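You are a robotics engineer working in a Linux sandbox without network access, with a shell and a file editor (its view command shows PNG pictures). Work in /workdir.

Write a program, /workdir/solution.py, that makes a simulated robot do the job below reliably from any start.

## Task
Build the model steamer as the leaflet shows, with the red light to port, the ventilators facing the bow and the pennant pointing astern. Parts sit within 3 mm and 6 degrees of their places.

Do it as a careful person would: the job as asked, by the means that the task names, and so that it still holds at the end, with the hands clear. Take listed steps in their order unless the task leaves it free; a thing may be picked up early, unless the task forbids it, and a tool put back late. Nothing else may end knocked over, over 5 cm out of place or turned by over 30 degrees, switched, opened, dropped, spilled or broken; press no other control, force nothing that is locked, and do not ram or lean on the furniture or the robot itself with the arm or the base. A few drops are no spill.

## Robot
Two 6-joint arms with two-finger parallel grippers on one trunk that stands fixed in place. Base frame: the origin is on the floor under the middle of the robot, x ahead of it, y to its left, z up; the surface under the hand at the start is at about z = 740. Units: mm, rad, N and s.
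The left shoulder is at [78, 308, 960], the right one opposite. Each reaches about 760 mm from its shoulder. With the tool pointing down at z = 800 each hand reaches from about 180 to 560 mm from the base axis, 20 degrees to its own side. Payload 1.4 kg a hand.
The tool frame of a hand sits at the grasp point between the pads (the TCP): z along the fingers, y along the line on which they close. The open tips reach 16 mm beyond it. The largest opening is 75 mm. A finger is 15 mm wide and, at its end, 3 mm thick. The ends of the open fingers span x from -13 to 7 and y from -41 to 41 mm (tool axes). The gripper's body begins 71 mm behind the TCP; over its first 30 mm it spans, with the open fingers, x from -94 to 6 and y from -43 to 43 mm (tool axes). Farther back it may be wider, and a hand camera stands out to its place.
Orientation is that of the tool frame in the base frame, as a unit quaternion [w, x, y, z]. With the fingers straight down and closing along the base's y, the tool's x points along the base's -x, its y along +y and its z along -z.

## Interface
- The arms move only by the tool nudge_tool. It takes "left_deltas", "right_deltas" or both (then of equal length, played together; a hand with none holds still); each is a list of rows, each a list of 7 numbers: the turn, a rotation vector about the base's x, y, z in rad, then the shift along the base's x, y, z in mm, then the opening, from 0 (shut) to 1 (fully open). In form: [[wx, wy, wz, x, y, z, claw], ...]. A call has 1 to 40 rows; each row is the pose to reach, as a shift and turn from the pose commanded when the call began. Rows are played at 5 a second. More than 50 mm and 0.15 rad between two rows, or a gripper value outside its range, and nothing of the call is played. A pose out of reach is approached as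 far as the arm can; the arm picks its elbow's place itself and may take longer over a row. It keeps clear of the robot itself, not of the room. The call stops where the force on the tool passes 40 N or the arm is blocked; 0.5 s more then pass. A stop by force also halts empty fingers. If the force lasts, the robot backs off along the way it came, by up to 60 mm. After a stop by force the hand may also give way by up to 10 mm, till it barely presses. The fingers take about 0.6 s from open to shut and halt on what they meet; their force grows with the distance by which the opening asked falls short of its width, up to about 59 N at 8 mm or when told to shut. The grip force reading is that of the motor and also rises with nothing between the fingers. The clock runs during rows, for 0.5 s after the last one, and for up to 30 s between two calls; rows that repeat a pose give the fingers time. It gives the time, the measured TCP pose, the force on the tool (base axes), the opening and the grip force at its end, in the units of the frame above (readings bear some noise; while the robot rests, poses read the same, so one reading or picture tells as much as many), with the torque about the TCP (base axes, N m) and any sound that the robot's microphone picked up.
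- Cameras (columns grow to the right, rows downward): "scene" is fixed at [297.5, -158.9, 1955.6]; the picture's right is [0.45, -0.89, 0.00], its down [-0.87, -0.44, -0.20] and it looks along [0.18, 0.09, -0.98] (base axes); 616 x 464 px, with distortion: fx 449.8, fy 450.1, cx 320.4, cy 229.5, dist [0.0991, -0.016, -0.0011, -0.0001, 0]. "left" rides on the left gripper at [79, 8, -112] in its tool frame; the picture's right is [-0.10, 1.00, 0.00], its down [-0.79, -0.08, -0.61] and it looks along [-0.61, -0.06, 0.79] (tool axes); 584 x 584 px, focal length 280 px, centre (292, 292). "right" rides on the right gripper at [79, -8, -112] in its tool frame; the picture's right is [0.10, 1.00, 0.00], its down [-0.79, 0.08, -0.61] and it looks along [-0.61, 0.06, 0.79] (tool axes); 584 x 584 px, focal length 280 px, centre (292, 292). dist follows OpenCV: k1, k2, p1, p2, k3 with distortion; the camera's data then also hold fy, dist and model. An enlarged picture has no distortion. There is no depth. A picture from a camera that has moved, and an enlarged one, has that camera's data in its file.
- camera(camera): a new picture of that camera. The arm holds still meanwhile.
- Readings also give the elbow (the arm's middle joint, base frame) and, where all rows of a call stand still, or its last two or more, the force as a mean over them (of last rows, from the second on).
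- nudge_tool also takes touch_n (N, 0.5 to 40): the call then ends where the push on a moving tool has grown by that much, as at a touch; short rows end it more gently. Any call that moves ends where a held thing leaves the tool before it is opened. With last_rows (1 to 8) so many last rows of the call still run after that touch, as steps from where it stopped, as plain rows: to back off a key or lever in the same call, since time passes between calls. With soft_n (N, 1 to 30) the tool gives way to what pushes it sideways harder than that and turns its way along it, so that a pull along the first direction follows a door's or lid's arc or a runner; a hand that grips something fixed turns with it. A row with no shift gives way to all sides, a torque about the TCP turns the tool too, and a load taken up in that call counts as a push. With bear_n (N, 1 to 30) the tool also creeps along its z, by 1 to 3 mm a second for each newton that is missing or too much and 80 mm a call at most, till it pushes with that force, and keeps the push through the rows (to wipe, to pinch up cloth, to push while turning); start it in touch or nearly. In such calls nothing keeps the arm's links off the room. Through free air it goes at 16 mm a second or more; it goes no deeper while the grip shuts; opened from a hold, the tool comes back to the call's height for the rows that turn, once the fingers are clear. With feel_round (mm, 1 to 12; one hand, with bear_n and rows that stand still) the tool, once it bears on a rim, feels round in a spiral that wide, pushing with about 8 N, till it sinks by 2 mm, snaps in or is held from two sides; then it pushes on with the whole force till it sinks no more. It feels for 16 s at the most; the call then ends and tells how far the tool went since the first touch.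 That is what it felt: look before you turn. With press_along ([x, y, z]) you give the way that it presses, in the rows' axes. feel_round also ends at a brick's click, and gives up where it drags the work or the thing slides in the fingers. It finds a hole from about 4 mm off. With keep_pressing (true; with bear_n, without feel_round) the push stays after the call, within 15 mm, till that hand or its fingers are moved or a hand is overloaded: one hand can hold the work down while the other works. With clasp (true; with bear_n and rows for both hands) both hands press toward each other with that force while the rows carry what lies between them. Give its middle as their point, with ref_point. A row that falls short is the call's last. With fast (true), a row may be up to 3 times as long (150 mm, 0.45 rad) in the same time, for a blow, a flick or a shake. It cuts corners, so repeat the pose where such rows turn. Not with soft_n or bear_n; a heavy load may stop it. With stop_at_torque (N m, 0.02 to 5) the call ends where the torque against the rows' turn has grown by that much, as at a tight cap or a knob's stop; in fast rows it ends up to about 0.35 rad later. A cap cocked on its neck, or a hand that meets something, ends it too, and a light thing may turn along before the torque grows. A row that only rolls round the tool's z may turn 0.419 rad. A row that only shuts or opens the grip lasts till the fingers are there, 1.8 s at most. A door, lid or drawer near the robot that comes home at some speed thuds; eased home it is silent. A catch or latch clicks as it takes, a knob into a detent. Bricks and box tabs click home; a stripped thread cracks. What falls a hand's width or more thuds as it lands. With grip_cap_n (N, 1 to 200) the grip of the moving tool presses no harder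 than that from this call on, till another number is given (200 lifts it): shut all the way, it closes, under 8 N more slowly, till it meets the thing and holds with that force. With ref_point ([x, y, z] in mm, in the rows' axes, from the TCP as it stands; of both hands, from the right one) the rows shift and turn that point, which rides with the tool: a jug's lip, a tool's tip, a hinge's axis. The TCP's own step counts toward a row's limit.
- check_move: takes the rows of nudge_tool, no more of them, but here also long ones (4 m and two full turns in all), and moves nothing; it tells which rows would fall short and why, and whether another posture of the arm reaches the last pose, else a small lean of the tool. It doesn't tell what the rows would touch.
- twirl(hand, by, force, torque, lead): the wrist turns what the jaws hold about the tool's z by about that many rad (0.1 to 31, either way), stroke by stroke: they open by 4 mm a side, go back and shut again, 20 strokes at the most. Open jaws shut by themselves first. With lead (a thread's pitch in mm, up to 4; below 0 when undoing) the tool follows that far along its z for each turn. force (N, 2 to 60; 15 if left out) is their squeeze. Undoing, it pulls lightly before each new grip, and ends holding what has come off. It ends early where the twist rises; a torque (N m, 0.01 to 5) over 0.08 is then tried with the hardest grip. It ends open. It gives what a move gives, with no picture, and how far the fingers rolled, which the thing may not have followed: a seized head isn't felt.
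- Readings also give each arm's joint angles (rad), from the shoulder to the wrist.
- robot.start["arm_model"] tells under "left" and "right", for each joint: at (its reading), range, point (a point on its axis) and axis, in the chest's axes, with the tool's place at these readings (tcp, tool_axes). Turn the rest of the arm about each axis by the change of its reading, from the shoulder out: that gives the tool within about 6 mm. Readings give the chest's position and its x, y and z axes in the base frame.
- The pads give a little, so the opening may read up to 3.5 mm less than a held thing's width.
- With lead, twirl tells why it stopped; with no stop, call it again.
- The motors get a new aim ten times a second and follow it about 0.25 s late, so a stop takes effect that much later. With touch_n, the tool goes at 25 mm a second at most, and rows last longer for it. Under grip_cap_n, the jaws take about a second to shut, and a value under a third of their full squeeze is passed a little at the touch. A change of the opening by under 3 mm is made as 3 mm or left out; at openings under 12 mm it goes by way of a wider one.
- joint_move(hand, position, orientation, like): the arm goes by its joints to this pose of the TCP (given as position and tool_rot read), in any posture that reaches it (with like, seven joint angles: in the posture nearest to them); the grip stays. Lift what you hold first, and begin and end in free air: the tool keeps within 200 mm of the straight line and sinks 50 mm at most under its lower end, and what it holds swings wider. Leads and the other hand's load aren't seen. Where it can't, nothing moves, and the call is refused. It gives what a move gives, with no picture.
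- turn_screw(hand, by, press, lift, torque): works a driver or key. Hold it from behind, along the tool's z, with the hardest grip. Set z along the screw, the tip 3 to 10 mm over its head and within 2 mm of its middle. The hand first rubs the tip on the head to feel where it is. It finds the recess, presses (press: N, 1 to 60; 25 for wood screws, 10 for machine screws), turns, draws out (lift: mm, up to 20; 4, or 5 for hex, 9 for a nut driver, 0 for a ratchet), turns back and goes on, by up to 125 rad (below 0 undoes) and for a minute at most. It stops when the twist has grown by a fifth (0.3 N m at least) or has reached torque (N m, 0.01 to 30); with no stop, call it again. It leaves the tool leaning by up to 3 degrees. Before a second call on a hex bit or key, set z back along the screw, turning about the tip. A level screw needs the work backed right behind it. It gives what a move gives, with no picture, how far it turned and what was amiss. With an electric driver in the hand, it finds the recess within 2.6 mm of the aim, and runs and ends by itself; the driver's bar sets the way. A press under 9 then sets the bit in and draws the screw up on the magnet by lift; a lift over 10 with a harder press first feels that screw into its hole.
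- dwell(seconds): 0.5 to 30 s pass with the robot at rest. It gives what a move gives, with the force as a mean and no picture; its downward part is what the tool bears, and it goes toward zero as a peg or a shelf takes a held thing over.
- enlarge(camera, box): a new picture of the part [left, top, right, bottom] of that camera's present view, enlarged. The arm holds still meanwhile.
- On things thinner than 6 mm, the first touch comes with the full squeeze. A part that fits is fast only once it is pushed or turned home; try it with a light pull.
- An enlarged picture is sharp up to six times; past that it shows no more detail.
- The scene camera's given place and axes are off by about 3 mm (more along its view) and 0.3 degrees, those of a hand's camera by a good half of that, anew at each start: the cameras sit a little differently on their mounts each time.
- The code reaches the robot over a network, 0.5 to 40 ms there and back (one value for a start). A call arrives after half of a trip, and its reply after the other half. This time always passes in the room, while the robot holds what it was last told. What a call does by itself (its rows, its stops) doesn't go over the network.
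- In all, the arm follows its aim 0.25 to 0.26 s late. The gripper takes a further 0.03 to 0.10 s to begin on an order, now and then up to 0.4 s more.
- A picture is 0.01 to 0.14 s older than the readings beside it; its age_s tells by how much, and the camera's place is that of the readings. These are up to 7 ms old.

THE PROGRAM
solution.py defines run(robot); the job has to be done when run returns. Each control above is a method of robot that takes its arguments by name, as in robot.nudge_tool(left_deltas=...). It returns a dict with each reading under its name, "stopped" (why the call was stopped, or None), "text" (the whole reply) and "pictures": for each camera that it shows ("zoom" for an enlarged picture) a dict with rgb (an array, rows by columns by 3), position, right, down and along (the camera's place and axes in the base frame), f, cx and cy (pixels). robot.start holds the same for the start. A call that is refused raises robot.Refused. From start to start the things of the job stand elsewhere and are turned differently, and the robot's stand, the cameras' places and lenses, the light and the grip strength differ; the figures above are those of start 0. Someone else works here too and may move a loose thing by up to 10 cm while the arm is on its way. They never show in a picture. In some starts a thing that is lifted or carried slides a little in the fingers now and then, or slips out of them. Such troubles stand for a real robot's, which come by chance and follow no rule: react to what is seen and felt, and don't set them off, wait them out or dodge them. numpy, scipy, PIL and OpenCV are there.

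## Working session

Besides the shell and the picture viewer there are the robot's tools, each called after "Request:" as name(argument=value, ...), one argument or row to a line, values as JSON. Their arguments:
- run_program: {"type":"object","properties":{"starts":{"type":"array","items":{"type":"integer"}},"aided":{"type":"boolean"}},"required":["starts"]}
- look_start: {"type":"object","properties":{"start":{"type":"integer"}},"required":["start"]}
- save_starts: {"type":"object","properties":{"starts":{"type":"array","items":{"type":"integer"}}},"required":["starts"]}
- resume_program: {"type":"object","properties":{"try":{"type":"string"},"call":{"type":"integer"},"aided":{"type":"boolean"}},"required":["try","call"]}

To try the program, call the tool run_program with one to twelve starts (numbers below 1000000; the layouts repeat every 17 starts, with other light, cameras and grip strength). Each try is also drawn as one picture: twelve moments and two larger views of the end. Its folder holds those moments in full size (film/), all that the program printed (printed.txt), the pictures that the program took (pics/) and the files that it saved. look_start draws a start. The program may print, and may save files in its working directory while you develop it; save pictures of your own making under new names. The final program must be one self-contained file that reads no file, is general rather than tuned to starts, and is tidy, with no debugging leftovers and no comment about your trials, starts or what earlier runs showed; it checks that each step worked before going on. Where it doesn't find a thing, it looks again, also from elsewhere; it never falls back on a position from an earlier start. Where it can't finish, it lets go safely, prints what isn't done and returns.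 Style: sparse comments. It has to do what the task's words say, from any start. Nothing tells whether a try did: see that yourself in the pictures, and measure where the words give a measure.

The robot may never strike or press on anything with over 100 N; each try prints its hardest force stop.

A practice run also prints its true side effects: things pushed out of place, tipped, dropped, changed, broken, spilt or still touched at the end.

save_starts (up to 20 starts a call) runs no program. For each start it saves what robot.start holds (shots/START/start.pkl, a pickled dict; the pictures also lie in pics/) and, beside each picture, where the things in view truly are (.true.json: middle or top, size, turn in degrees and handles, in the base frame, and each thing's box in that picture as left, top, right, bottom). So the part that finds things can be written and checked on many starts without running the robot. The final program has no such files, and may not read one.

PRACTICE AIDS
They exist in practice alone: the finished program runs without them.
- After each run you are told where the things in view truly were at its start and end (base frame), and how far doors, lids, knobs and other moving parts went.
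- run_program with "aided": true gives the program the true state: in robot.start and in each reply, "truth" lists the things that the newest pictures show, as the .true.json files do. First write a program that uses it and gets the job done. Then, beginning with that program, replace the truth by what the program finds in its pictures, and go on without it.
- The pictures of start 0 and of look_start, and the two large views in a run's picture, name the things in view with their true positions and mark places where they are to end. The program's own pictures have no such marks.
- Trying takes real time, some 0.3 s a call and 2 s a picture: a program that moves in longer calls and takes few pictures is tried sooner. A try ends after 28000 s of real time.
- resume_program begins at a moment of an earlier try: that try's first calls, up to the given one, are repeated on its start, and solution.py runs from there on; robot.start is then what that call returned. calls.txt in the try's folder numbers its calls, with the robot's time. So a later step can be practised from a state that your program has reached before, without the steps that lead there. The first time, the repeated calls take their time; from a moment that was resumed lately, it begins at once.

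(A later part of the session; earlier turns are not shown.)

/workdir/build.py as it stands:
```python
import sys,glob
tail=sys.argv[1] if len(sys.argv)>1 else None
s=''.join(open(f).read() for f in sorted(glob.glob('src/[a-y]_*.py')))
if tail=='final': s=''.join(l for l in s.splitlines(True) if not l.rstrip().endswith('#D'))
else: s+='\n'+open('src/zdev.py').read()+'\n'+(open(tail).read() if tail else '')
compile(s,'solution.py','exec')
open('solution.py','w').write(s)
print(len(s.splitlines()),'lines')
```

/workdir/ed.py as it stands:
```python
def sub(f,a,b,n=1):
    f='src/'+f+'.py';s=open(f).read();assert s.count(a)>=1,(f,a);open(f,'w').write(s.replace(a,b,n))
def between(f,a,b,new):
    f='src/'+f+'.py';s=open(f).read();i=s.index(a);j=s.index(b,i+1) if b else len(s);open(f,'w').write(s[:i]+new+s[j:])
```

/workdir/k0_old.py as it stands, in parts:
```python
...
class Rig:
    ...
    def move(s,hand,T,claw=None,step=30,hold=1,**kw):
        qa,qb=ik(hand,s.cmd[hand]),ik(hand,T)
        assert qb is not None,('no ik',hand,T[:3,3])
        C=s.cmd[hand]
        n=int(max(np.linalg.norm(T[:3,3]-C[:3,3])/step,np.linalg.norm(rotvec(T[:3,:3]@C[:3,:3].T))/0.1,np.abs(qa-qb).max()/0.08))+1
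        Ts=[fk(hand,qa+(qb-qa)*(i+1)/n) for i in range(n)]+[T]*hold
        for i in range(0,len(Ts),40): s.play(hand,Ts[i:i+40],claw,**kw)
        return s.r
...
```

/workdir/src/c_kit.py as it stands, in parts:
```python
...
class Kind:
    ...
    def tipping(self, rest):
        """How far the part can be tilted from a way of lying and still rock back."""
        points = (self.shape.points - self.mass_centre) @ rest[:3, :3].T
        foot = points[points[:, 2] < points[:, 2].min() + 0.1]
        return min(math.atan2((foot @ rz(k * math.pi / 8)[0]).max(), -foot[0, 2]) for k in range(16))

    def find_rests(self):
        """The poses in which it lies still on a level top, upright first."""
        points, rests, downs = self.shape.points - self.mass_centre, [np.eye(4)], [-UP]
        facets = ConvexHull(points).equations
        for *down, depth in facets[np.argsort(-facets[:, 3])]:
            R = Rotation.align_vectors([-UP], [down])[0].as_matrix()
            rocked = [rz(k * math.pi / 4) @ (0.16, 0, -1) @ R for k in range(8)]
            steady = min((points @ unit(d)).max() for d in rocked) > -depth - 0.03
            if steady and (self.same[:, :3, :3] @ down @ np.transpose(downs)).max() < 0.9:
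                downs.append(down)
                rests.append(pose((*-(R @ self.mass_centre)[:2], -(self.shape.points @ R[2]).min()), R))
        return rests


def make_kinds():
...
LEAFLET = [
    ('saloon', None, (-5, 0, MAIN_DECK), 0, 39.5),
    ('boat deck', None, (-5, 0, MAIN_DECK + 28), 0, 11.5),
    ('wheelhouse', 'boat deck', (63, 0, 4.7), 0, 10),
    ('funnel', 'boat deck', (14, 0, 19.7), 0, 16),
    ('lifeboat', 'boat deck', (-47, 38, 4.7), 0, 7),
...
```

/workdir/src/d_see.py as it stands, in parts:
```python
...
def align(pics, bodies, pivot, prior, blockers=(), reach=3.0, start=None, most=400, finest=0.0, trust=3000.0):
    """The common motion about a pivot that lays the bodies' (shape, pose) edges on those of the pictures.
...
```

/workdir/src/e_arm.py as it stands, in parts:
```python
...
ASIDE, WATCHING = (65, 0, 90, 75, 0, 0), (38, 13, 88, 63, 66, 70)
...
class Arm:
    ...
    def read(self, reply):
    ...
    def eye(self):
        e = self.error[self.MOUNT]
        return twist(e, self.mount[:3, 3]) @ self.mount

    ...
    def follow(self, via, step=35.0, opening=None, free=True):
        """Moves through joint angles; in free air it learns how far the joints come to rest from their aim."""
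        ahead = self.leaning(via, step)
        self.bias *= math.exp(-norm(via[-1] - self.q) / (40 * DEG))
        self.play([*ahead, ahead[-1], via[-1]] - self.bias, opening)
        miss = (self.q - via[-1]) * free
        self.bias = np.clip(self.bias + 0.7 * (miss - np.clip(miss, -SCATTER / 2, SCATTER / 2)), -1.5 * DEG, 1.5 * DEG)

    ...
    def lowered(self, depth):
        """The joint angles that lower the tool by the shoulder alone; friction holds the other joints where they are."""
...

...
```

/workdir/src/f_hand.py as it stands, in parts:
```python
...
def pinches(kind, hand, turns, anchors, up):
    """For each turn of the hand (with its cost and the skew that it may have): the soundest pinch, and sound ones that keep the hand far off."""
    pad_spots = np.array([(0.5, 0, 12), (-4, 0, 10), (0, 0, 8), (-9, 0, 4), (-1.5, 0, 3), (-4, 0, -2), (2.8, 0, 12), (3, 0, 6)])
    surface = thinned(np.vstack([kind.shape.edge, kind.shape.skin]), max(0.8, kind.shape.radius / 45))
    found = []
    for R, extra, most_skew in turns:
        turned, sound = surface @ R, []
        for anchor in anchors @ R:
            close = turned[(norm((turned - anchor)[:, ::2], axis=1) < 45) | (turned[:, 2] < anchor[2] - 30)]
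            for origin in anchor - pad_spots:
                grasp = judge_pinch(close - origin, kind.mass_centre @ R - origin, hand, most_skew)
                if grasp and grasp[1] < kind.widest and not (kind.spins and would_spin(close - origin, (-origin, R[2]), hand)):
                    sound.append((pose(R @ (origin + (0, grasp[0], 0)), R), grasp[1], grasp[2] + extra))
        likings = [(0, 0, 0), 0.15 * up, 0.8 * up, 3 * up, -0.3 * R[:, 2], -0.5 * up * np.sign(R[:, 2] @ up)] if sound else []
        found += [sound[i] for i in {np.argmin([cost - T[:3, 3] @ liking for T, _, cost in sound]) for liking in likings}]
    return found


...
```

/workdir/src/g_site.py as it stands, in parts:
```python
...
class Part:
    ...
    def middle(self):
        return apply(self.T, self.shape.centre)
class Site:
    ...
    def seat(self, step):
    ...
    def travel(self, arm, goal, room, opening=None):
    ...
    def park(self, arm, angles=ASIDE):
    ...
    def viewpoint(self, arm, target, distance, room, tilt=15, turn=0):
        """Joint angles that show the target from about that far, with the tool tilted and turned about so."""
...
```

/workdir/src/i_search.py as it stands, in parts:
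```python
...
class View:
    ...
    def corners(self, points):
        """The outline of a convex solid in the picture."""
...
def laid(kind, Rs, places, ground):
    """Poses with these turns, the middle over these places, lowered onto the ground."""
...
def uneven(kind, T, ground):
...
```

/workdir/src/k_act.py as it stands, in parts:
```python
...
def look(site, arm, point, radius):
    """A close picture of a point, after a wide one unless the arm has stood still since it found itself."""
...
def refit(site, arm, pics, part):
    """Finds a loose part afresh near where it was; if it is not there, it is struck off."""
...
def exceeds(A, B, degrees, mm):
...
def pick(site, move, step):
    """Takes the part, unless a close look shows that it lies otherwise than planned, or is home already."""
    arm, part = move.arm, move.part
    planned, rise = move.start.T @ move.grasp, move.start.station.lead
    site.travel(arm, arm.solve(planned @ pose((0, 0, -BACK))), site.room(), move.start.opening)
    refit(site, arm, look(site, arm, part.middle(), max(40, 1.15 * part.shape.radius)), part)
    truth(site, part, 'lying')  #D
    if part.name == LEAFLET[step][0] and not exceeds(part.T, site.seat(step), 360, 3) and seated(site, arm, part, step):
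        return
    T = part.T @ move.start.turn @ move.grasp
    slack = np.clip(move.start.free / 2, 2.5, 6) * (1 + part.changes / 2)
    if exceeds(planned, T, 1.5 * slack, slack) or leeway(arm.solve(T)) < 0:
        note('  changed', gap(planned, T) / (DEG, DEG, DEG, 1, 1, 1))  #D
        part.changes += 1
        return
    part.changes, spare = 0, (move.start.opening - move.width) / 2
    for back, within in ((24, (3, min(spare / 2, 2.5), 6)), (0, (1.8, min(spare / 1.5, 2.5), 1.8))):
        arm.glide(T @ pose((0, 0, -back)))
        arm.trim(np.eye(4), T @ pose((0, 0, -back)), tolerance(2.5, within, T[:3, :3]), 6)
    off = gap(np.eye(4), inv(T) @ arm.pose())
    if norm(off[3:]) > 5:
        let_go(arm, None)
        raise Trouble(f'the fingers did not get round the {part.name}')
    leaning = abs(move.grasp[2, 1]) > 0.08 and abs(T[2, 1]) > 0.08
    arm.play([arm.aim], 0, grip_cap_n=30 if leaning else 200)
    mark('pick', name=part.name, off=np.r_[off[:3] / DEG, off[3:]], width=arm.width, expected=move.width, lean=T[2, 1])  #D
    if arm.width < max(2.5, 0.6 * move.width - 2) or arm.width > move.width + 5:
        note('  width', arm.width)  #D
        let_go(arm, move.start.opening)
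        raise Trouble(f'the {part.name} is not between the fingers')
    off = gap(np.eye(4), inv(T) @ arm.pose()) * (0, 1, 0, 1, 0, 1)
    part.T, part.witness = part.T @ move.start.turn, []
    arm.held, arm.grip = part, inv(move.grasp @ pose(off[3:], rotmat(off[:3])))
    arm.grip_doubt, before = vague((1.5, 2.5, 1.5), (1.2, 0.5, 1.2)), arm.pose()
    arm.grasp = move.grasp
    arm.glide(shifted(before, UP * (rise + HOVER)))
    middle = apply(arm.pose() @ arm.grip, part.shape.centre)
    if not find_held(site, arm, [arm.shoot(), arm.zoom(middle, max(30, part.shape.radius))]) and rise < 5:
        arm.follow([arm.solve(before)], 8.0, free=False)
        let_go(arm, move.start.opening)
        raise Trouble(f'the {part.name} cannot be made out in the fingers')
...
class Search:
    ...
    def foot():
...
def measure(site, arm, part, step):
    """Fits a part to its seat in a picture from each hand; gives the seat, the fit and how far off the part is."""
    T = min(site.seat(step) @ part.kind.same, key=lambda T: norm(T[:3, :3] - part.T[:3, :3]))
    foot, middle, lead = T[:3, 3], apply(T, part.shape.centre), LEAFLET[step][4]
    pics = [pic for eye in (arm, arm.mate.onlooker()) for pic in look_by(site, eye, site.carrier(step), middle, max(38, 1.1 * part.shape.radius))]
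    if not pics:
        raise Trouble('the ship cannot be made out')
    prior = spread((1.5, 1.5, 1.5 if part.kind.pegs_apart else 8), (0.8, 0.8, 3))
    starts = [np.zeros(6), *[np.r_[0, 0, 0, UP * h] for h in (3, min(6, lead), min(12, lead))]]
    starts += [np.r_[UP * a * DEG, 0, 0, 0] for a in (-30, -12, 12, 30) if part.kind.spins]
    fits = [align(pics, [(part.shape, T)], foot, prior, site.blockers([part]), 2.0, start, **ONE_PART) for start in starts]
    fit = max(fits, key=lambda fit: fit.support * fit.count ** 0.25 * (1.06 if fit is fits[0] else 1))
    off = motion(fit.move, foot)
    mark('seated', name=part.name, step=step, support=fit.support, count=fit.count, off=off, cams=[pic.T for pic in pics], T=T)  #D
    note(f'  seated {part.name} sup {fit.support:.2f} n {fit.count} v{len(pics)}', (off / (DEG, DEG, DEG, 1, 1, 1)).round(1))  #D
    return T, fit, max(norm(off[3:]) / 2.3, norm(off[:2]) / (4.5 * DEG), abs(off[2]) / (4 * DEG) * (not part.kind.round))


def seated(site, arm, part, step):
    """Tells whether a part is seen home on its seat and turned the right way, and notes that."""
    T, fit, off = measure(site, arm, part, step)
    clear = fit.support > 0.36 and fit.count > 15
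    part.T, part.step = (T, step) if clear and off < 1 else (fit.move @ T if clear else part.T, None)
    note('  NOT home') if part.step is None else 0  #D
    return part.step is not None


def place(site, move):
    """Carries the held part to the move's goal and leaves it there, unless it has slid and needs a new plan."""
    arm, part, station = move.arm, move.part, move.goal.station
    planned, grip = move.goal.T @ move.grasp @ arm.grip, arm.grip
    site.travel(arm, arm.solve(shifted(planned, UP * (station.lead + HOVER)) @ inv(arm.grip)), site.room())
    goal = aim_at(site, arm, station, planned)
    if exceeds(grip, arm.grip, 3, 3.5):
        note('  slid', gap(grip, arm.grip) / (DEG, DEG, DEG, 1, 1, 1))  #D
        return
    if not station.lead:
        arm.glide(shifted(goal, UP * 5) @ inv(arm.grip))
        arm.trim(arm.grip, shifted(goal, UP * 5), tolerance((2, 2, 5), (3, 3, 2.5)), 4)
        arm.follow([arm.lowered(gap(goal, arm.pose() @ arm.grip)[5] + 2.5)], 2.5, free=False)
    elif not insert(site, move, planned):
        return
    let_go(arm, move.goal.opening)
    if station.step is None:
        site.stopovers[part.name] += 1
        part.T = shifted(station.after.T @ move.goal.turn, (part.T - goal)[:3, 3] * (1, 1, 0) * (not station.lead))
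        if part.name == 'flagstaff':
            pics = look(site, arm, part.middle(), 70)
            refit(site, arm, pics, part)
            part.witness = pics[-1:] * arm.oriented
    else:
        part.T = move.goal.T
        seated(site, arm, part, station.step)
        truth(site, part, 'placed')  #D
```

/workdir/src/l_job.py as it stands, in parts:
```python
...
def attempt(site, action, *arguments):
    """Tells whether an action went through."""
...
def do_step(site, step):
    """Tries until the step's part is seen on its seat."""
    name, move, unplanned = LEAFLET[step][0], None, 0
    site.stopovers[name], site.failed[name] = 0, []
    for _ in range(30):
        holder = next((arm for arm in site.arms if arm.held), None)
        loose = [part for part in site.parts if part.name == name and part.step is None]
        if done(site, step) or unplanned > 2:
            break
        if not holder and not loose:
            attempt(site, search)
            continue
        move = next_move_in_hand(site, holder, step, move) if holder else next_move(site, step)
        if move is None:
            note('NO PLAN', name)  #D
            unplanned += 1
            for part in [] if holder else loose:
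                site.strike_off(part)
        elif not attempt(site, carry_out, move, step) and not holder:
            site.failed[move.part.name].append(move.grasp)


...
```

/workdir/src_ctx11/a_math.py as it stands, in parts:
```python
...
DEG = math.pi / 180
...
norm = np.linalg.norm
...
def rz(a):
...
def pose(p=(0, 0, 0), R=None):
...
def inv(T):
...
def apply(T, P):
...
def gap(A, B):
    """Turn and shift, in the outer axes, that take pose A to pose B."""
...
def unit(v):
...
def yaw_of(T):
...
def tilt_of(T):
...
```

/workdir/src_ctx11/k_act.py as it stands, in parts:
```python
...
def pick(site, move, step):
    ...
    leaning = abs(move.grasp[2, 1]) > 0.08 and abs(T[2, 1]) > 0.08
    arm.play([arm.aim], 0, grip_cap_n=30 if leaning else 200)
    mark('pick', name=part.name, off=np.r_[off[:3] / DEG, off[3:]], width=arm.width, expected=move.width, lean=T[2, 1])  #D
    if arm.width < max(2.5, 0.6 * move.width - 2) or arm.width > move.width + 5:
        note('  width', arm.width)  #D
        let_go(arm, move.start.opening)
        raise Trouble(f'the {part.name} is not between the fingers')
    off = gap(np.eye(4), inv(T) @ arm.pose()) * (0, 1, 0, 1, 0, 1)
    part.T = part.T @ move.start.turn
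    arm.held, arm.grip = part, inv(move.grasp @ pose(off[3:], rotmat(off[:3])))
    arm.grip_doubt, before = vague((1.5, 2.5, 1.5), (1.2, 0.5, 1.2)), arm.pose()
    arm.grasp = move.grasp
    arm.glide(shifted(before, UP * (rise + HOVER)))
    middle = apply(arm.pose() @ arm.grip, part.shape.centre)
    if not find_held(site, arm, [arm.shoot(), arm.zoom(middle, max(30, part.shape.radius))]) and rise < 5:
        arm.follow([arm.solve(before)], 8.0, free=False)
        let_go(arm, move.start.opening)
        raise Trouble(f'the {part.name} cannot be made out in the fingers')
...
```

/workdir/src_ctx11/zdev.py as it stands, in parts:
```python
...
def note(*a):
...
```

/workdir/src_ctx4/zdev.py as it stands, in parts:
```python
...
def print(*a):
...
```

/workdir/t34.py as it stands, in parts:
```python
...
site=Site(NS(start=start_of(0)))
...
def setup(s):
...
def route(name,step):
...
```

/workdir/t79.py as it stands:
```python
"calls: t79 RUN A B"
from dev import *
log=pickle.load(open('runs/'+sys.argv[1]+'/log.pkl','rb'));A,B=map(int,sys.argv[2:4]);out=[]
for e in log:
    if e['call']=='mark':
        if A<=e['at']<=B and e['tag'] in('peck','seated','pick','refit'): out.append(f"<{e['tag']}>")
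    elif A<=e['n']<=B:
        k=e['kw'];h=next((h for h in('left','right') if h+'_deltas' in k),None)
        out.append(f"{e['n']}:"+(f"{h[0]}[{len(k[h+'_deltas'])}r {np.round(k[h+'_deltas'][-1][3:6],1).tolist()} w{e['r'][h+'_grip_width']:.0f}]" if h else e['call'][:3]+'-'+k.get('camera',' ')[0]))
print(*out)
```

View /workdir/v/m.png

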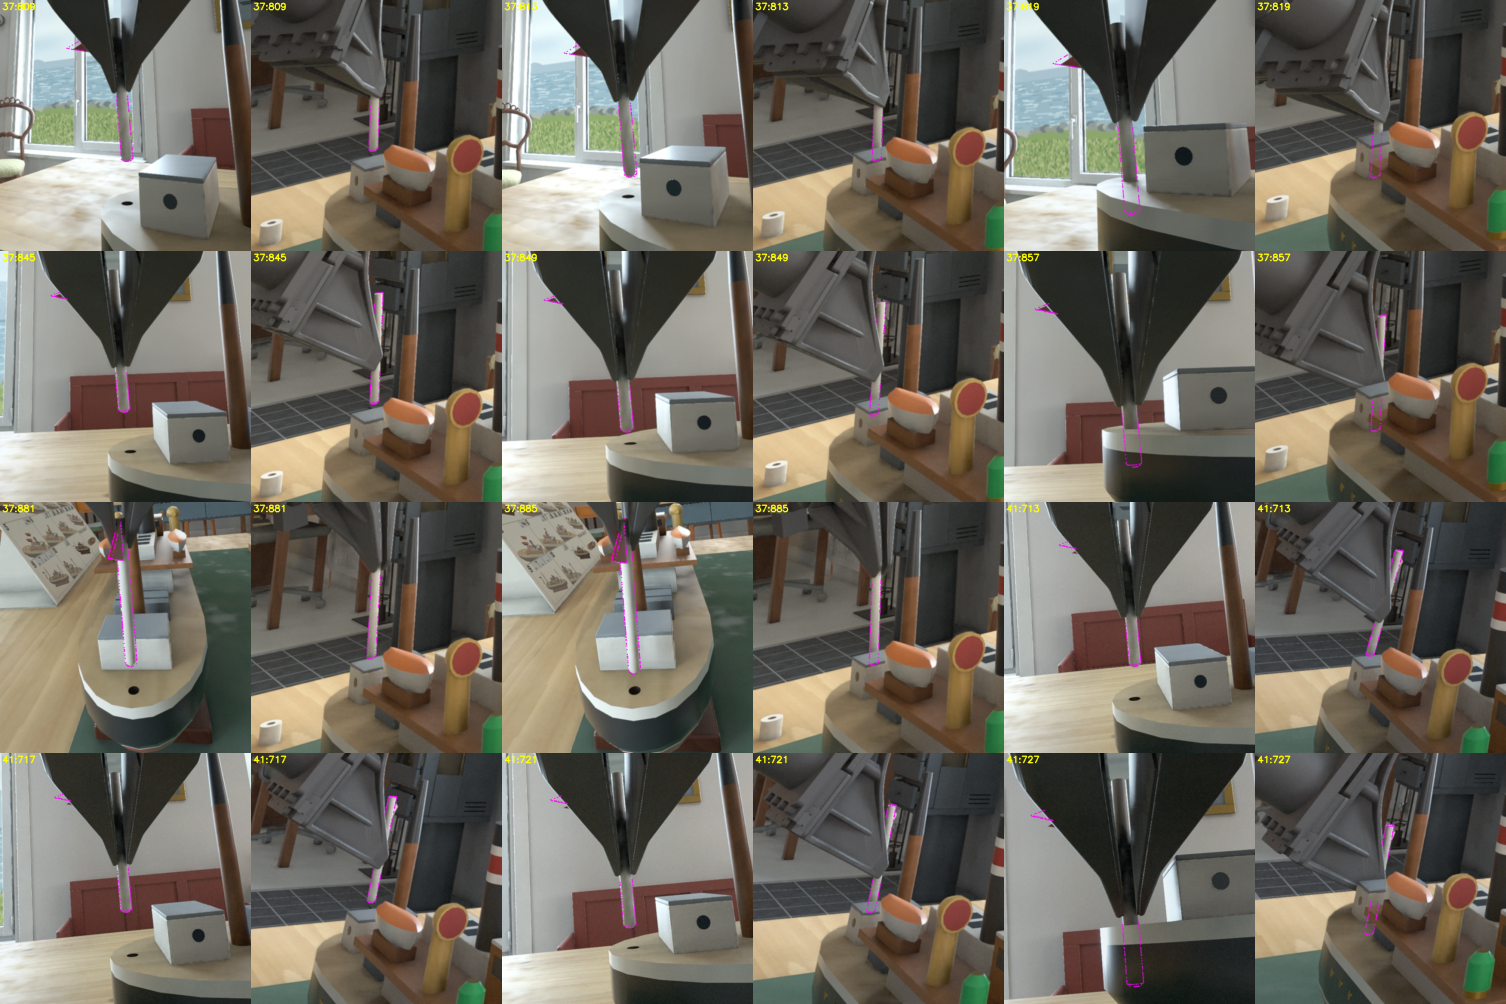

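```bash
cd /workdir && export OMP_NUM_THREADS=1 OPENBLAS_NUM_THREADS=1 && python3 - <<'E'
from ed import *
sub('k_act',"""        if part.name == 'flagstaff':
            pics = look(site, arm, part.middle(), 70)
            refit(site, arm, pics, part)
            part.witness = pics[-1:] * arm.oriented
""","")
sub('k_act',"""        part.T = move.goal.T
        seated(site, arm, part, station.step)
""","""        part.T = move.goal.T
        if part.name != 'flagstaff':
            seated(site, arm, part, station.step)
""")
sub('k_act',"    part.T, part.witness = part.T @ move.start.turn, []\n","    part.T = part.T @ move.start.turn\n")
sub('k_act',"part.changes, spare = 0, (move","part.changes, part.witness, spare = 0, [], (move")
sub('k_act',"""    if part.name == LEAFLET[step][0] and not exceeds(part.T, site.seat(step), 360, 3) and seated(site, arm, part, step):
        return
""","""    if home_already(site, arm, part, step):
        return
""")
sub('k_act',"def place(site, move):",'''def home_already(site, arm, part, step):
    return part.name == LEAFLET[step][0] and not exceeds(part.T, site.seat(step), 360, 3) and seated(site, arm, part, step)


def look_down(site, part, step):
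    """Finds the flagstaff from above, where its lean and its pennant show best, and keeps that picture for the pick."""
    arm, room = min(site.arms, key=lambda arm: norm(part.middle() - arm.foot[:3, 3])), site.room()
    site.park(arm.mate, WATCHING)
    site.travel(arm, site.viewpoint(arm, part.middle(), 180, room, 10), room)
    pics = look(site, arm, part.middle(), 70)
    refit(site, arm, pics, part)
    note('  from above', apply(inv(site.ship), part.T[:3, 3]), f'lean {tilt_of(part.T) / DEG:.0f} yaw {yaw_of(inv(site.ship) @ part.T) / DEG:.0f}', site.robot.n)  #D
    if not home_already(site, arm, part, step):
        part.witness = pics[-1:] * arm.oriented


def place(site, move):''')
sub('k_act',"fits = [align(pics, [(part.shape, T)], foot, prior,","fits = [align(pics + part.witness, [(part.shape, T)], foot, prior,")
sub('k_act',"""    note('  NOT home') if""","""    part.witness *= part.step is None
    note('  NOT home') if""")
sub('l_job',"""        holder = next((arm for arm in site.arms if arm.held), None)
        loose =""","""        holder = next((arm for arm in site.arms if arm.held), None)
        for part in [] if holder else site.parts[:]:
            if part.name == name == 'flagstaff' and part.step is None and not part.witness:
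                attempt(site, look_down, part, step)
        loose =""")
E
grep -h -E "TROUBLE" runs/01[6789]_*/notes.txt | cut -d' ' -f3- | cut -c1-70 | sed -E 's/the (flagstaff|lamp|saloon|boat deck|funnel|wheelhouse|lifeboat|ventilator|binnacle|green light|red light|capstan|stern cabin|hatch cover|mainmast|foremast)/X/' | sort | uniq -c | sort -rn | head; grep -E "STOP|left the" runs/01[6789]_*/notes.txt | cut -c1-170 | head -12
```

```text
     51 X is not where it was
     12 no free way
      7 X is not between the fingers
      5 X does not go home
      5 X cannot be made out in the fingers
      4 the fingers did not get round X
      3 the part has left the fingers
      3 the hull is not in sight
      2 the arm stopped short: stopped in row 5 (left hand): the held thing le
      1 the arm stopped short: stopped in row 6 (right hand): the held thing l
runs/017_start0/notes.txt:   STOP 72 nudge_tool stopped in row 5 (left hand): the held thing left the tool; the commanded pose is now the measured one
runs/017_start0/notes.txt:TROUBLE 72 the arm stopped short: stopped in row 5 (left hand): the held thing left the tool; the commanded pose is now the measured one
runs/017_start0/notes.txt:TROUBLE 75 the part has left the fingers
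runs/017_start5/notes.txt:   STOP 351 nudge_tool stopped in row 10 (right hand): the held thing left the tool; the commanded pose is now the measured one
runs/017_start5/notes.txt:TROUBLE 351 the arm stopped short: stopped in row 10 (right hand): the held thing left the tool; the commanded pose is now the measured one
runs/017_start9/notes.txt:   STOP 55 nudge_tool stopped in row 6 (left hand): the held thing left the tool; the commanded pose is now the measured one
runs/017_start9/notes.txt:TROUBLE 55 the arm stopped short: stopped in row 6 (left hand): the held thing left the tool; the commanded pose is now the measured one
runs/017_start9/notes.txt:TROUBLE 58 the part has left the fingers
runs/017_start9/notes.txt:   STOP 134 nudge_tool stopped in row 5 (left hand): the held thing left the tool; the commanded pose is now the measured one
runs/017_start9/notes.txt:TROUBLE 134 the arm stopped short: stopped in row 5 (left hand): the held thing left the tool; the commanded pose is now the measured one
runs/017_start9/notes.txt:TROUBLE 137 the part has left the fingers
runs/017_start9/notes.txt:   STOP 212 nudge_tool stopped in row 5 (right hand): the held thing left the tool; the commanded pose is now the measured one
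```

```bash
cd /workdir && export OMP_NUM_THREADS=1 OPENBLAS_NUM_THREADS=1 && cat > t87.py <<'E'
"t87 NAME LAYOUT N: routes for a part that was dropped at random places, the earlier steps done"
from t34 import *
name,s,N=sys.argv[1],int(sys.argv[2]),int(sys.argv[3]);rng=np.random.default_rng(s)
step=max(k for k,r in enumerate(LEAFLET) if r[0]==name)
for i in range(N):
    setup(s)
    for k in range(step):
        p=next(p for p in site.parts if p.name==LEAFLET[k][0] and p.step is None);p.T=site.seat(k);p.step=k
    p=next(p for p in site.parts if p.name==name and p.step is None)
    rests=[r for r in p.kind.rests if abs(r[2,2])<.9] or p.kind.rests
    while True:
        R=rz(rng.random()*6.28)@rests[rng.integers(len(rests))][:3,:3];at=apply(site.ship,(rng.uniform(-300,300),rng.uniform(-230,-70),0))[:2]
        p.T=laid(p.kind,R[None],at,site.room(but=p))[0]
        if not uneven(p.kind,p.T,site.room(but=p)) and p.middle()[2]<790: break
    t=time.time();L=inv(site.ship)@p.T;head=f"{apply(L,p.shape.centre).round()[:2]} axis {math.atan2(L[1,2],L[0,2])/DEG:.0f}"
    worst,out=route(name,step);print(head,f'{time.time()-t:.0f}s',' | '.join(out),flush=True)
E
python3 t87.py flagstaff 12 4; python3 t87.py mainmast 0 3;  python3 t87.py foremast 16 2
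```

```text
[-186. -201.] axis 141 5s l w6 t22>78 ln0 e121/104 fr20/12 c8
[-162. -123.] axis 177 0s l w6 t22>78 ln0 e101/104 fr20/12 c8
[-236. -189.] axis -115 2s r w6 t49>42 ln0 e50/134 fr20/12 c21 ->[ 330. -240.    0.]t0 | l w6 t60>60 ln0 e58/104 fr12/4 c13
[-19. -82.] axis -2 0s NO PLAN
[188. -84.] axis 68 1s r w17 t0>90 ln28 e73/83 fr0/20 c33
[ 138. -143.] axis -80 1s r w10 t24>66 ln-0 e120/120 fr2/20 c24 ->[ 230. -240.    0.]t0 | r w10 t48>48 ln0 e140/61 fr20/20 c4
[-280. -113.] axis 10 1s l w10 t0>90 ln0 e84/99 fr5/20 c17
[-189. -119.] axis 36 1s r w16 t24>67 ln-26 e72/88 fr4/20 c18
[  37. -165.] axis -145 1s r w11 t24>65 ln5 e121/74 fr4/12 c13
```

```bash
cd /workdir && export OMP_NUM_THREADS=1 OPENBLAS_NUM_THREADS=1 && python3 - <<'E'
from dev import *
K=make_kinds()
for n in ('flagstaff','mainmast','foremast','ventilator','lifeboat'):
    k=K[n];print(n,k.mass_centre,[(r[2,:3].round(2).tolist(),round(k.tipping(r)/DEG)) for r in k.rests])
E
grep -n -A14 "n 1105" runs/019_start46/notes.txt | cut -c1-150; python3 t79.py 019_start46 1108 1135 | cut -c1-100 | head -30
```

```text
flagstaff [ 3.1   0.   44.48] [([0.0, 0.0, 1.0], -1), ([-0.07, -1.0, 0.0], 67), ([-0.07, 1.0, 0.0], 68), ([0.47, -0.88, 0.0], 22), ([0.47, 0.88, 0.0], 22), ([0.88, -0.47, 0.0], 22), ([0.88, 0.47, 0.0], 22), ([-0.72, -0.59, 0.35], -31), ([-0.72, 0.59, 0.35], -31)]
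mainmast [ 0.    0.   66.56] [([0.0, 0.0, 1.0], 3), ([-0.88, 0.47, -0.0], 38)]
foremast [ 0.    0.   68.37] [([0.0, 0.0, 1.0], 3), ([-0.96, -0.29, 0.02], 36)]
ventilator [ 0.3  0.  23.9] [([0.0, 0.0, 1.0], 14), ([0.68, -0.73, 0.02], 21), ([0.68, 0.73, 0.02], 21), ([0.3, -0.95, 0.03], 23), ([0.3, 0.95, 0.03], 23), ([1.0, -0.01, 0.03], 23), ([-1.0, 0.02, 0.08], 21), ([-0.29, -0.95, 0.13], -8), ([-0.29, 0.95, 0.13], -8)]
lifeboat [ 0.    0.   11.33] [([0.0, 0.0, 1.0], 29), ([0.0, 0.98, 0.22], 20), ([-0.0, -0.36, -0.93], 19)]
208:STEP 17 n 1105 hold flagstaff l w6 t67>0 ln-0 e105/76 fr0/19 c25 ->[ -61. -248.    3.]t61
209-STEP 17 n 1113 pick flagstaff l w6 t46>78 ln0 e101/100 fr20/12 c8
210-  orient 0.56 1033 25 True
211-  changed [ 46.04 -24.41   9.49  -5.88   1.35 -31.56]
212-STEP 17 n 1116 pick flagstaff l w6 t0>90 ln49 e76/89 fr20/20 c18
213-  changed [-31.87  57.44  -0.39   8.4   -1.04 -39.64]
214-NO PLAN flagstaff
215-look_around: missing []
216-NO PLAN flagstaff
217-look_around: missing []
218-NO PLAN flagstaff
219-look_around: missing []
220-NO PLAN flagstaff
221-look_around: missing []
222-NO PLAN flagstaff
1108:enl-l 1109:l[7r [-0.5, -4.3, -15.9] w4] 1110:l[5r [1.1, -1.6, -4.6] w5] 1111:l[7r [-3.0, 2.6, -
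```

```bash
cd /workdir && export OMP_NUM_THREADS=1 OPENBLAS_NUM_THREADS=1 && python3 - <<'E'
from ed import *
sub('c_kit',"""            rocked = [rz(k * math.pi / 4) @ (0.16, 0, -1) @ R for k in range(8)]
            steady = min((points @ unit(d)).max() for d in rocked) > -depth - 0.03
""","""            steady = (points @ (rocked @ R).T).max(0).min() > -depth - 0.08
""")
sub('c_kit',"""        facets = ConvexHull(points).equations
""","""        facets, rocked = ConvexHull(points).equations, np.array([rz(a * DEG) @ unit(np.array([0.16, 0, -1])) for a in range(360)])
""")
sub('f_hand',"(2.8, 0, 12), (3, 0, 6)])","(2.8, 0, 12), (3, 0, 6),\n                          *[(0.5, 0, 13.8)] * (kind.widest < 8)])")
sub('k_act',"""    off = gap(np.eye(4), inv(T) @ arm.pose())
    if norm(off[3:]) > 5:
""","""    if move.width < 12 and part.T[2, 2] < 0.5:
        over = apply(arm.pose(), site.hand.corners(arm.width))[:, 2].min() - apply(part.T, part.shape.points)[:, 2].min()
        arm.follow([arm.lowered(np.clip(over + 1, 0.1, 4))], 2.5, free=False)
    off = gap(np.eye(4), inv(T) @ arm.pose())
    if norm(off[3:]) > 5:
""")
E
python3 - <<'E'
from dev import *
import dev,importlib.util
K=make_kinds()
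old={};exec(open('src_ctx11/a_math.py').read()+open('src_ctx11/b_shape.py').read()+open('src_ctx11/c_kit.py').read(),old);K0=old['make_kinds']()
for n,k in K.items():
    if len(k.rests)!=len(K0[n].rests): print(n,len(K0[n].rests),[(r[2,:3].round(2).tolist(),round(k.tipping(r)/DEG)) for r in k.rests])
E
python3 t87.py flagstaff 12 5; python3 t87.py flagstaff 0 3
```

```text
boat deck 4 [([0.0, 0.0, 1.0], 83), ([0.2, 0.0, -0.98], 19)]
ventilator 9 [([0.0, 0.0, 1.0], 14), ([0.68, -0.73, 0.02], 21), ([0.68, 0.73, 0.02], 21), ([0.3, -0.95, 0.03], 23), ([0.3, 0.95, 0.03], 23), ([1.0, -0.01, 0.03], 23), ([-1.0, 0.02, 0.08], 21)]
flagstaff 9 [([0.0, 0.0, 1.0], -1), ([-0.07, -1.0, 0.0], 67), ([-0.07, 1.0, 0.0], 68), ([1.0, 0.1, 0.0], 29)]
[-186. -201.] axis 6 5s l w4 t24>80 ln-66 e109/62 fr20/20 c13
[-162. -123.] axis 42 0s l w5 t36>74 ln-62 e61/77 fr12/20 c13
[-236. -189.] axis 110 1s l w6 t24>24 ln0 e120/75 fr11/11 c29 ->[  34. -222.    3.]t90 | l w5 t36>71 ln-56 e79/74 fr20/20 c13
[-187. -123.] axis 97 0s NO PLAN
[ 176. -124.] axis 62 1s r w6 t24>24 ln-0 e89/99 fr11/11 c31 ->[ 156. -214.    3.]t90 | l w5 t36>71 ln-56 e80/74 fr20/20 c13
[-275. -227.] axis -127 4s l w7 t0>22 ln22 e111/70 fr3/20 c47 ->[ 117. -245.   16.]t90 | r w6 t4>90 ln0 e104/69 fr1/8 c22
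[ 248. -133.] axis 109 3s r w6 t4>90 ln0 e85/69 fr1/3 c62 ->[-208.    0.   63.]t0 | l w6 t54>54 ln0 e69/93 fr20/12 c28 ->[-208.    0.   63.]t0 | l w6 t72>72 ln0 e105/98 fr8/12 c14
[261. -99.] axis -94 1s NO PLAN
```

```bash
cd /workdir && export OMP_NUM_THREADS=1 OPENBLAS_NUM_THREADS=1 && python3 - <<'E'
from ed import *
sub('c_kit',"-depth - 0.08","-depth - 0.17")
sub('c_kit',"np.array([0.16, 0, -1])","np.array([0.4, 0, -1])")
E
python3 - <<'E'
from dev import *
K=make_kinds()
old={};exec(open('src_ctx11/a_math.py').read()+open('src_ctx11/b_shape.py').read()+open('src_ctx11/c_kit.py').read(),old);K0=old['make_kinds']()
for n,k in K.items():
    if len(k.rests)!=len(K0[n].rests): print(n,[(r[2,:3].round(2).tolist(),round(k.tipping(r)/DEG)) for r in K0[n].rests],'\n  ->',[(r[2,:3].round(2).tolist(),round(k.tipping(r)/DEG)) for r in k.rests])
E
python3 t87.py flagstaff 12 5; python3 t87.py flagstaff 0 3
```

```text
boat deck [([0.0, 0.0, 1.0], 83), ([0.2, 0.0, -0.98], 19), ([0.04, 0.51, -0.86], 15), ([0.04, -0.51, -0.86], 15)] 
  -> [([0.0, 0.0, 1.0], 83), ([0.2, 0.0, -0.98], 19)]
ventilator [([0.0, 0.0, 1.0], 14), ([0.68, -0.73, 0.02], 21), ([0.68, 0.73, 0.02], 21), ([0.3, -0.95, 0.03], 23), ([0.3, 0.95, 0.03], 23), ([1.0, -0.01, 0.03], 23), ([-1.0, 0.02, 0.08], 21), ([-0.29, -0.95, 0.13], -8), ([-0.29, 0.95, 0.13], -8)] 
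  -> [([0.0, 0.0, 1.0], 14), ([0.68, -0.73, 0.02], 21), ([0.68, 0.73, 0.02], 21), ([0.3, -0.95, 0.03], 23), ([0.3, 0.95, 0.03], 23), ([1.0, -0.01, 0.03], 23), ([-1.0, 0.02, 0.08], 21)]
flagstaff [([0.0, 0.0, 1.0], -1), ([-0.07, -1.0, 0.0], 67), ([-0.07, 1.0, 0.0], 68), ([0.47, -0.88, 0.0], 22), ([0.47, 0.88, 0.0], 22), ([0.88, -0.47, 0.0], 22), ([0.88, 0.47, 0.0], 22), ([-0.72, -0.59, 0.35], -31), ([-0.72, 0.59, 0.35], -31)] 
  -> [([0.0, 0.0, 1.0], -1), ([-0.07, -1.0, 0.0], 67), ([-0.07, 1.0, 0.0], 68)]
[-186. -201.] axis 94 2s l w6 t4>90 ln0 e88/93 fr1/8 c42 ->[-208.    0.   63.]t0 | l w6 t72>72 ln0 e109/100 fr8/12 c14
[-162. -123.] axis 130 1s NO PLAN
[-236. -189.] axis -161 2s l w6 t4>90 ln0 e109/93 fr1/8 c42 ->[-208.    0.   63.]t0 | l w6 t72>72 ln0 e109/100 fr8/12 c14
[-187. -123.] axis -91 1s NO PLAN
[ 90. -91.] axis -19 1s NO PLAN
[-275. -227.] axis -127 3s l w7 t0>22 ln22 e111/70 fr3/20 c47 ->[ 117. -245.   16.]t90 | r w6 t4>90 ln0 e104/69 fr1/8 c22
[ 248. -133.] axis 109 3s r w6 t4>90 ln0 e85/69 fr1/3 c62 ->[-208.    0.   63.]t0 | l w6 t54>54 ln0 e69/93 fr20/12 c28 ->[-208.    0.   63.]t0 | l w6 t72>72 ln0 e105/98 fr8/12 c14
[261. -99.] axis -94 1s NO PLAN
```

```bash
cd /workdir && export OMP_NUM_THREADS=1 OPENBLAS_NUM_THREADS=1 && cat > t88.py <<'E'
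"t88 STEP,STEP LAYOUTS: routes with the earlier steps done"
from t34 import *
steps=list(map(int,sys.argv[1].split(',')))
for s in map(int,sys.argv[2:]):
    setup(s)
    for k in range(max(steps)+1):
        ps=[p for p in site.parts if p.name==LEAFLET[k][0] and p.step is None]
        if k in steps: print(s,k,' | '.join(route(LEAFLET[k][0],k)[1]),flush=True)
        elif ps: ps[0].T=site.seat(k);ps[0].step=k
E
(python3 t88.py 6,7,17 0 1 4 > o1.txt &  python3 t88.py 6,7,17 8 12 16 > o2.txt; wait; cat o1.txt o2.txt)
```

```text
0 6 r w19 t54>54 ln0 e107/66 fr20/3 c12
0 7 r w15 t36>36 ln0 e95/78 fr20/12 c2
0 17 r w6 t12>12 ln0 e122/128 fr20/20 c20 ->[ 230. -240.    0.]t0 | l w6 t60>60 ln0 e69/109 fr12/3 c14
1 6 r w15 t24>24 ln0 e71/85 fr20/20 c17 ->[ 480. -105.  -10.]t0 | r w19 t54>54 ln0 e98/62 fr20/3 c12
1 7 r w18 t24>24 ln0 e66/103 fr20/20 c7 ->[ -15. -225.    0.]t0 | r w15 t36>36 ln0 e116/67 fr20/12 c2
1 17 r w6 t18>18 ln0 e126/134 fr20/20 c18 ->[ 230. -240.    0.]t0 | l w6 t60>60 ln0 e88/115 fr12/4 c12
4 6 r w19 t54>54 ln0 e114/54 fr12/3 c14
4 7 r w15 t42>42 ln0 e80/65 fr20/12 c3
4 17 r w6 t36>36 ln0 e144/141 fr20/20 c17 ->[ 330. -240.    0.]t0 | l w6 t60>60 ln0 e69/118 fr12/4 c12
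8 6 r w18 t48>48 ln0 e60/66 fr20/12 c25 ->[ 17. -38. 117.]t0 | r w19 t72>72 ln0 e92/59 fr12/4 c16
8 7 r w15 t54>54 ln0 e68/68 fr17/12 c5
8 17 r w6 t36>36 ln0 e134/131 fr20/20 c17 ->[ 330. -240.    0.]t0 | l w6 t60>60 ln0 e58/104 fr12/4 c13
12 6 r w19 t60>60 ln0 e103/53 fr15/0 c25
12 7 r w15 t54>54 ln0 e80/68 fr17/12 c5
12 17 r w6 t36>36 ln0 e134/131 fr20/20 c17 ->[ 330. -240.    0.]t0 | l w6 t60>60 ln0 e58/104 fr12/4 c13
16 6 r w15 t12>12 ln0 e81/109 fr12/20 c12 ->[ 480. -270.  -10.]t0 | r w18 t36>36 ln0 e107/69 fr12/4 c7
16 7 r w19 t6>6 ln0 e49/71 fr20/8 c5
16 17 r w6 t36>36 ln0 e97/139 fr20/20 c16 ->[ 230. -240.    0.]t0 | l w6 t66>66 ln0 e56/75 fr20/20 c9
```

```bash
cd /workdir && export OMP_NUM_THREADS=1 OPENBLAS_NUM_THREADS=1 && python3 build.py && python3 lint.py; cat dry2.py | head -50
```

```text
2634 lines
"kinematic dry run of the job with the vision stubbed out"
import sys
exec(open('t34.py').read().split("if __name__")[0].replace("from dev import *",open('dev.py').read()).replace("def describe(m)","def describe(site,m)"))
import traceback
RNG=np.random.default_rng(0)
class Fake:
    class Refused(Exception): pass
    def __init__(s):
        s.start=start_of(0);s.a={h:Arm(s,h,None) for h in('left','right')};s.t=0;s.n=0;s.w=10
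    def rd(s):
        r=dict(s.start);r['t']=s.t;s.n+=1;r['stopped']=None
        for h,a in s.a.items():
            j=a.q;sd=-a.side;T=a.foot@chain(j)[0]
            r[h+'_joint angles']=[sd*j[0],j[1],0,j[2],j[3],sd*j[4]+np.pi/2,sd*j[5]]
            r[h+'_position']=list(T[:3,3]);q=Rotation.from_matrix(T[:3,:3]).as_quat();r[h+'_tool_rot']=[q[3],*q[:3]];r[h+'_grip_width']=a.width
        return r
    def nudge_tool(s,**kw):
        for h,A in s.a.items():
            if h+'_deltas' in kw:
                a=np.array([[0]*7]+kw[h+'_deltas']);assert len(a)<=41 and np.isfinite(a).all()
                assert np.linalg.norm(np.diff(a[:,3:6],axis=0),axis=1).max()<=50
                assert np.linalg.norm(np.diff(a[:,:3],axis=0),axis=1).max()<=.15
                T=chain(A.aim)[0];T[:3,3]+=a[-1,3:6];T[:3,:3]=Rotation.from_rotvec(a[-1,:3]).as_matrix()@T[:3,:3];A.aim=unchain(T);A.q=A.aim+RNG.normal(0,.1*DEG,6);A.width=a[-1,6]*75 or s.w
                s.t+=.3+.2*len(a)
        return s.rd()
    def joint_move(s,hand,position,orientation,like):
        w,x,y,z=orientation;A=s.a[hand];A.q=A.aim=unchain(inv(A.foot)@pose(position,Rotation.from_quat([x,y,z,w]).as_matrix()));return s.rd()
    def dwell(s,**kw): return s.rd()
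    def camera(s,camera): return dict(stopped=None,pictures={camera:s.start['pictures'][camera]})
    def enlarge(s,camera,box): return dict(stopped=None,pictures={'zoom':s.start['pictures'][camera]})
robot=Fake();site=Site(robot);setup(int(sys.argv[1]))
def orient(*a): return True
def refit(*a): pass
def find_held(*a): return True
def aim_at(site,arm,station,goal,close=True): return goal
def seated(site,arm,part,step): part.step=step;return True
_pick=pick
def pick(site,move,step): robot.w=move.width;return _pick(site,move,step)
for step in range(int(sys.argv[2])): do_step(site,step)
print(robot.n,robot.t)
```

```bash
cd /workdir && export OMP_NUM_THREADS=1 OPENBLAS_NUM_THREADS=1 && sed -i 's/^def find_held(\*a): return True/def find_held(*a): return True\ndef look(site,arm,p,r): arm.oriented=False;return [None]/' dry2.py && timeout 550 python3 dry2.py 12 19 2>&1 | grep -v peck | tail -22 | cut -c1-130
```

```text
STEP 15 n 252 pick r w14 t42>42 ln0 e115/65 fr20/20 c4
STEP 15 n 257 hold r w15 t42>42 ln0 e65/65 fr20/20 c1
  in drop 0.0 h 0.9 seen [ 0.   0.1 -0.1  0.1 -0.9  0.9]
STEP 16 n 267 pick l w10 t48>48 ln0 e60/73 fr20/20 c4
STEP 16 n 276 hold l w11 t48>48 ln0 e73/73 fr11/11 c2
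  in drop 0.0 h -1.3 seen [ 0.1  0.5  0.1 -2.8  0.2 -1.3]
  from above [ 330. -240.    0.] lean 0 yaw 0 285
STEP 17 n 285 pick r w6 t36>36 ln0 e134/131 fr20/20 c17 ->[ 330. -240.    0.]t0
STEP 17 n 291 hold r w7 t36>36 ln0 e131/131 fr20/20 c0 ->[ 330. -240.    0.]t0
  in drop 0.0 h -0.8 seen [-0.1 -0.1  0.2 -3.5  2.4 -0.8]
  in drop 0.0 h -0.1 seen [-0.   0.1  0.1 -2.1  1.5 -0.1]
  from above [ 330. -240.    0.] lean 0 yaw 120 306
STEP 17 n 307 pick l w6 t60>60 ln0 e58/104 fr12/4 c13
STEP 17 n 313 hold l w7 t60>60 ln0 e104/104 fr4/4 c7
  in drop 0.0 h 1.1 seen [ 0.  -0.   0.   0.2 -0.6  1.1]
  from above [-208.     0.    62.6] lean 0 yaw 180 321
STEP 18 n 321 pick l w18 t48>48 ln0 e54/71 fr12/20 c12 ->[ 150. -120.    0.]t0
STEP 18 n 326 hold l w19 t48>48 ln0 e71/71 fr17/17 c1 ->[ 150. -120.    0.]t0
STEP 18 n 332 pick r w18 t48>48 ln0 e68/69 fr20/20 c5
STEP 18 n 338 hold r w19 t48>48 ln0 e70/70 fr20/20 c2
  in drop 0.0 h -1.6 seen [-0.   0.1 -0.  -0.2 -0.1 -1.6]
346 915.5999999999997
```

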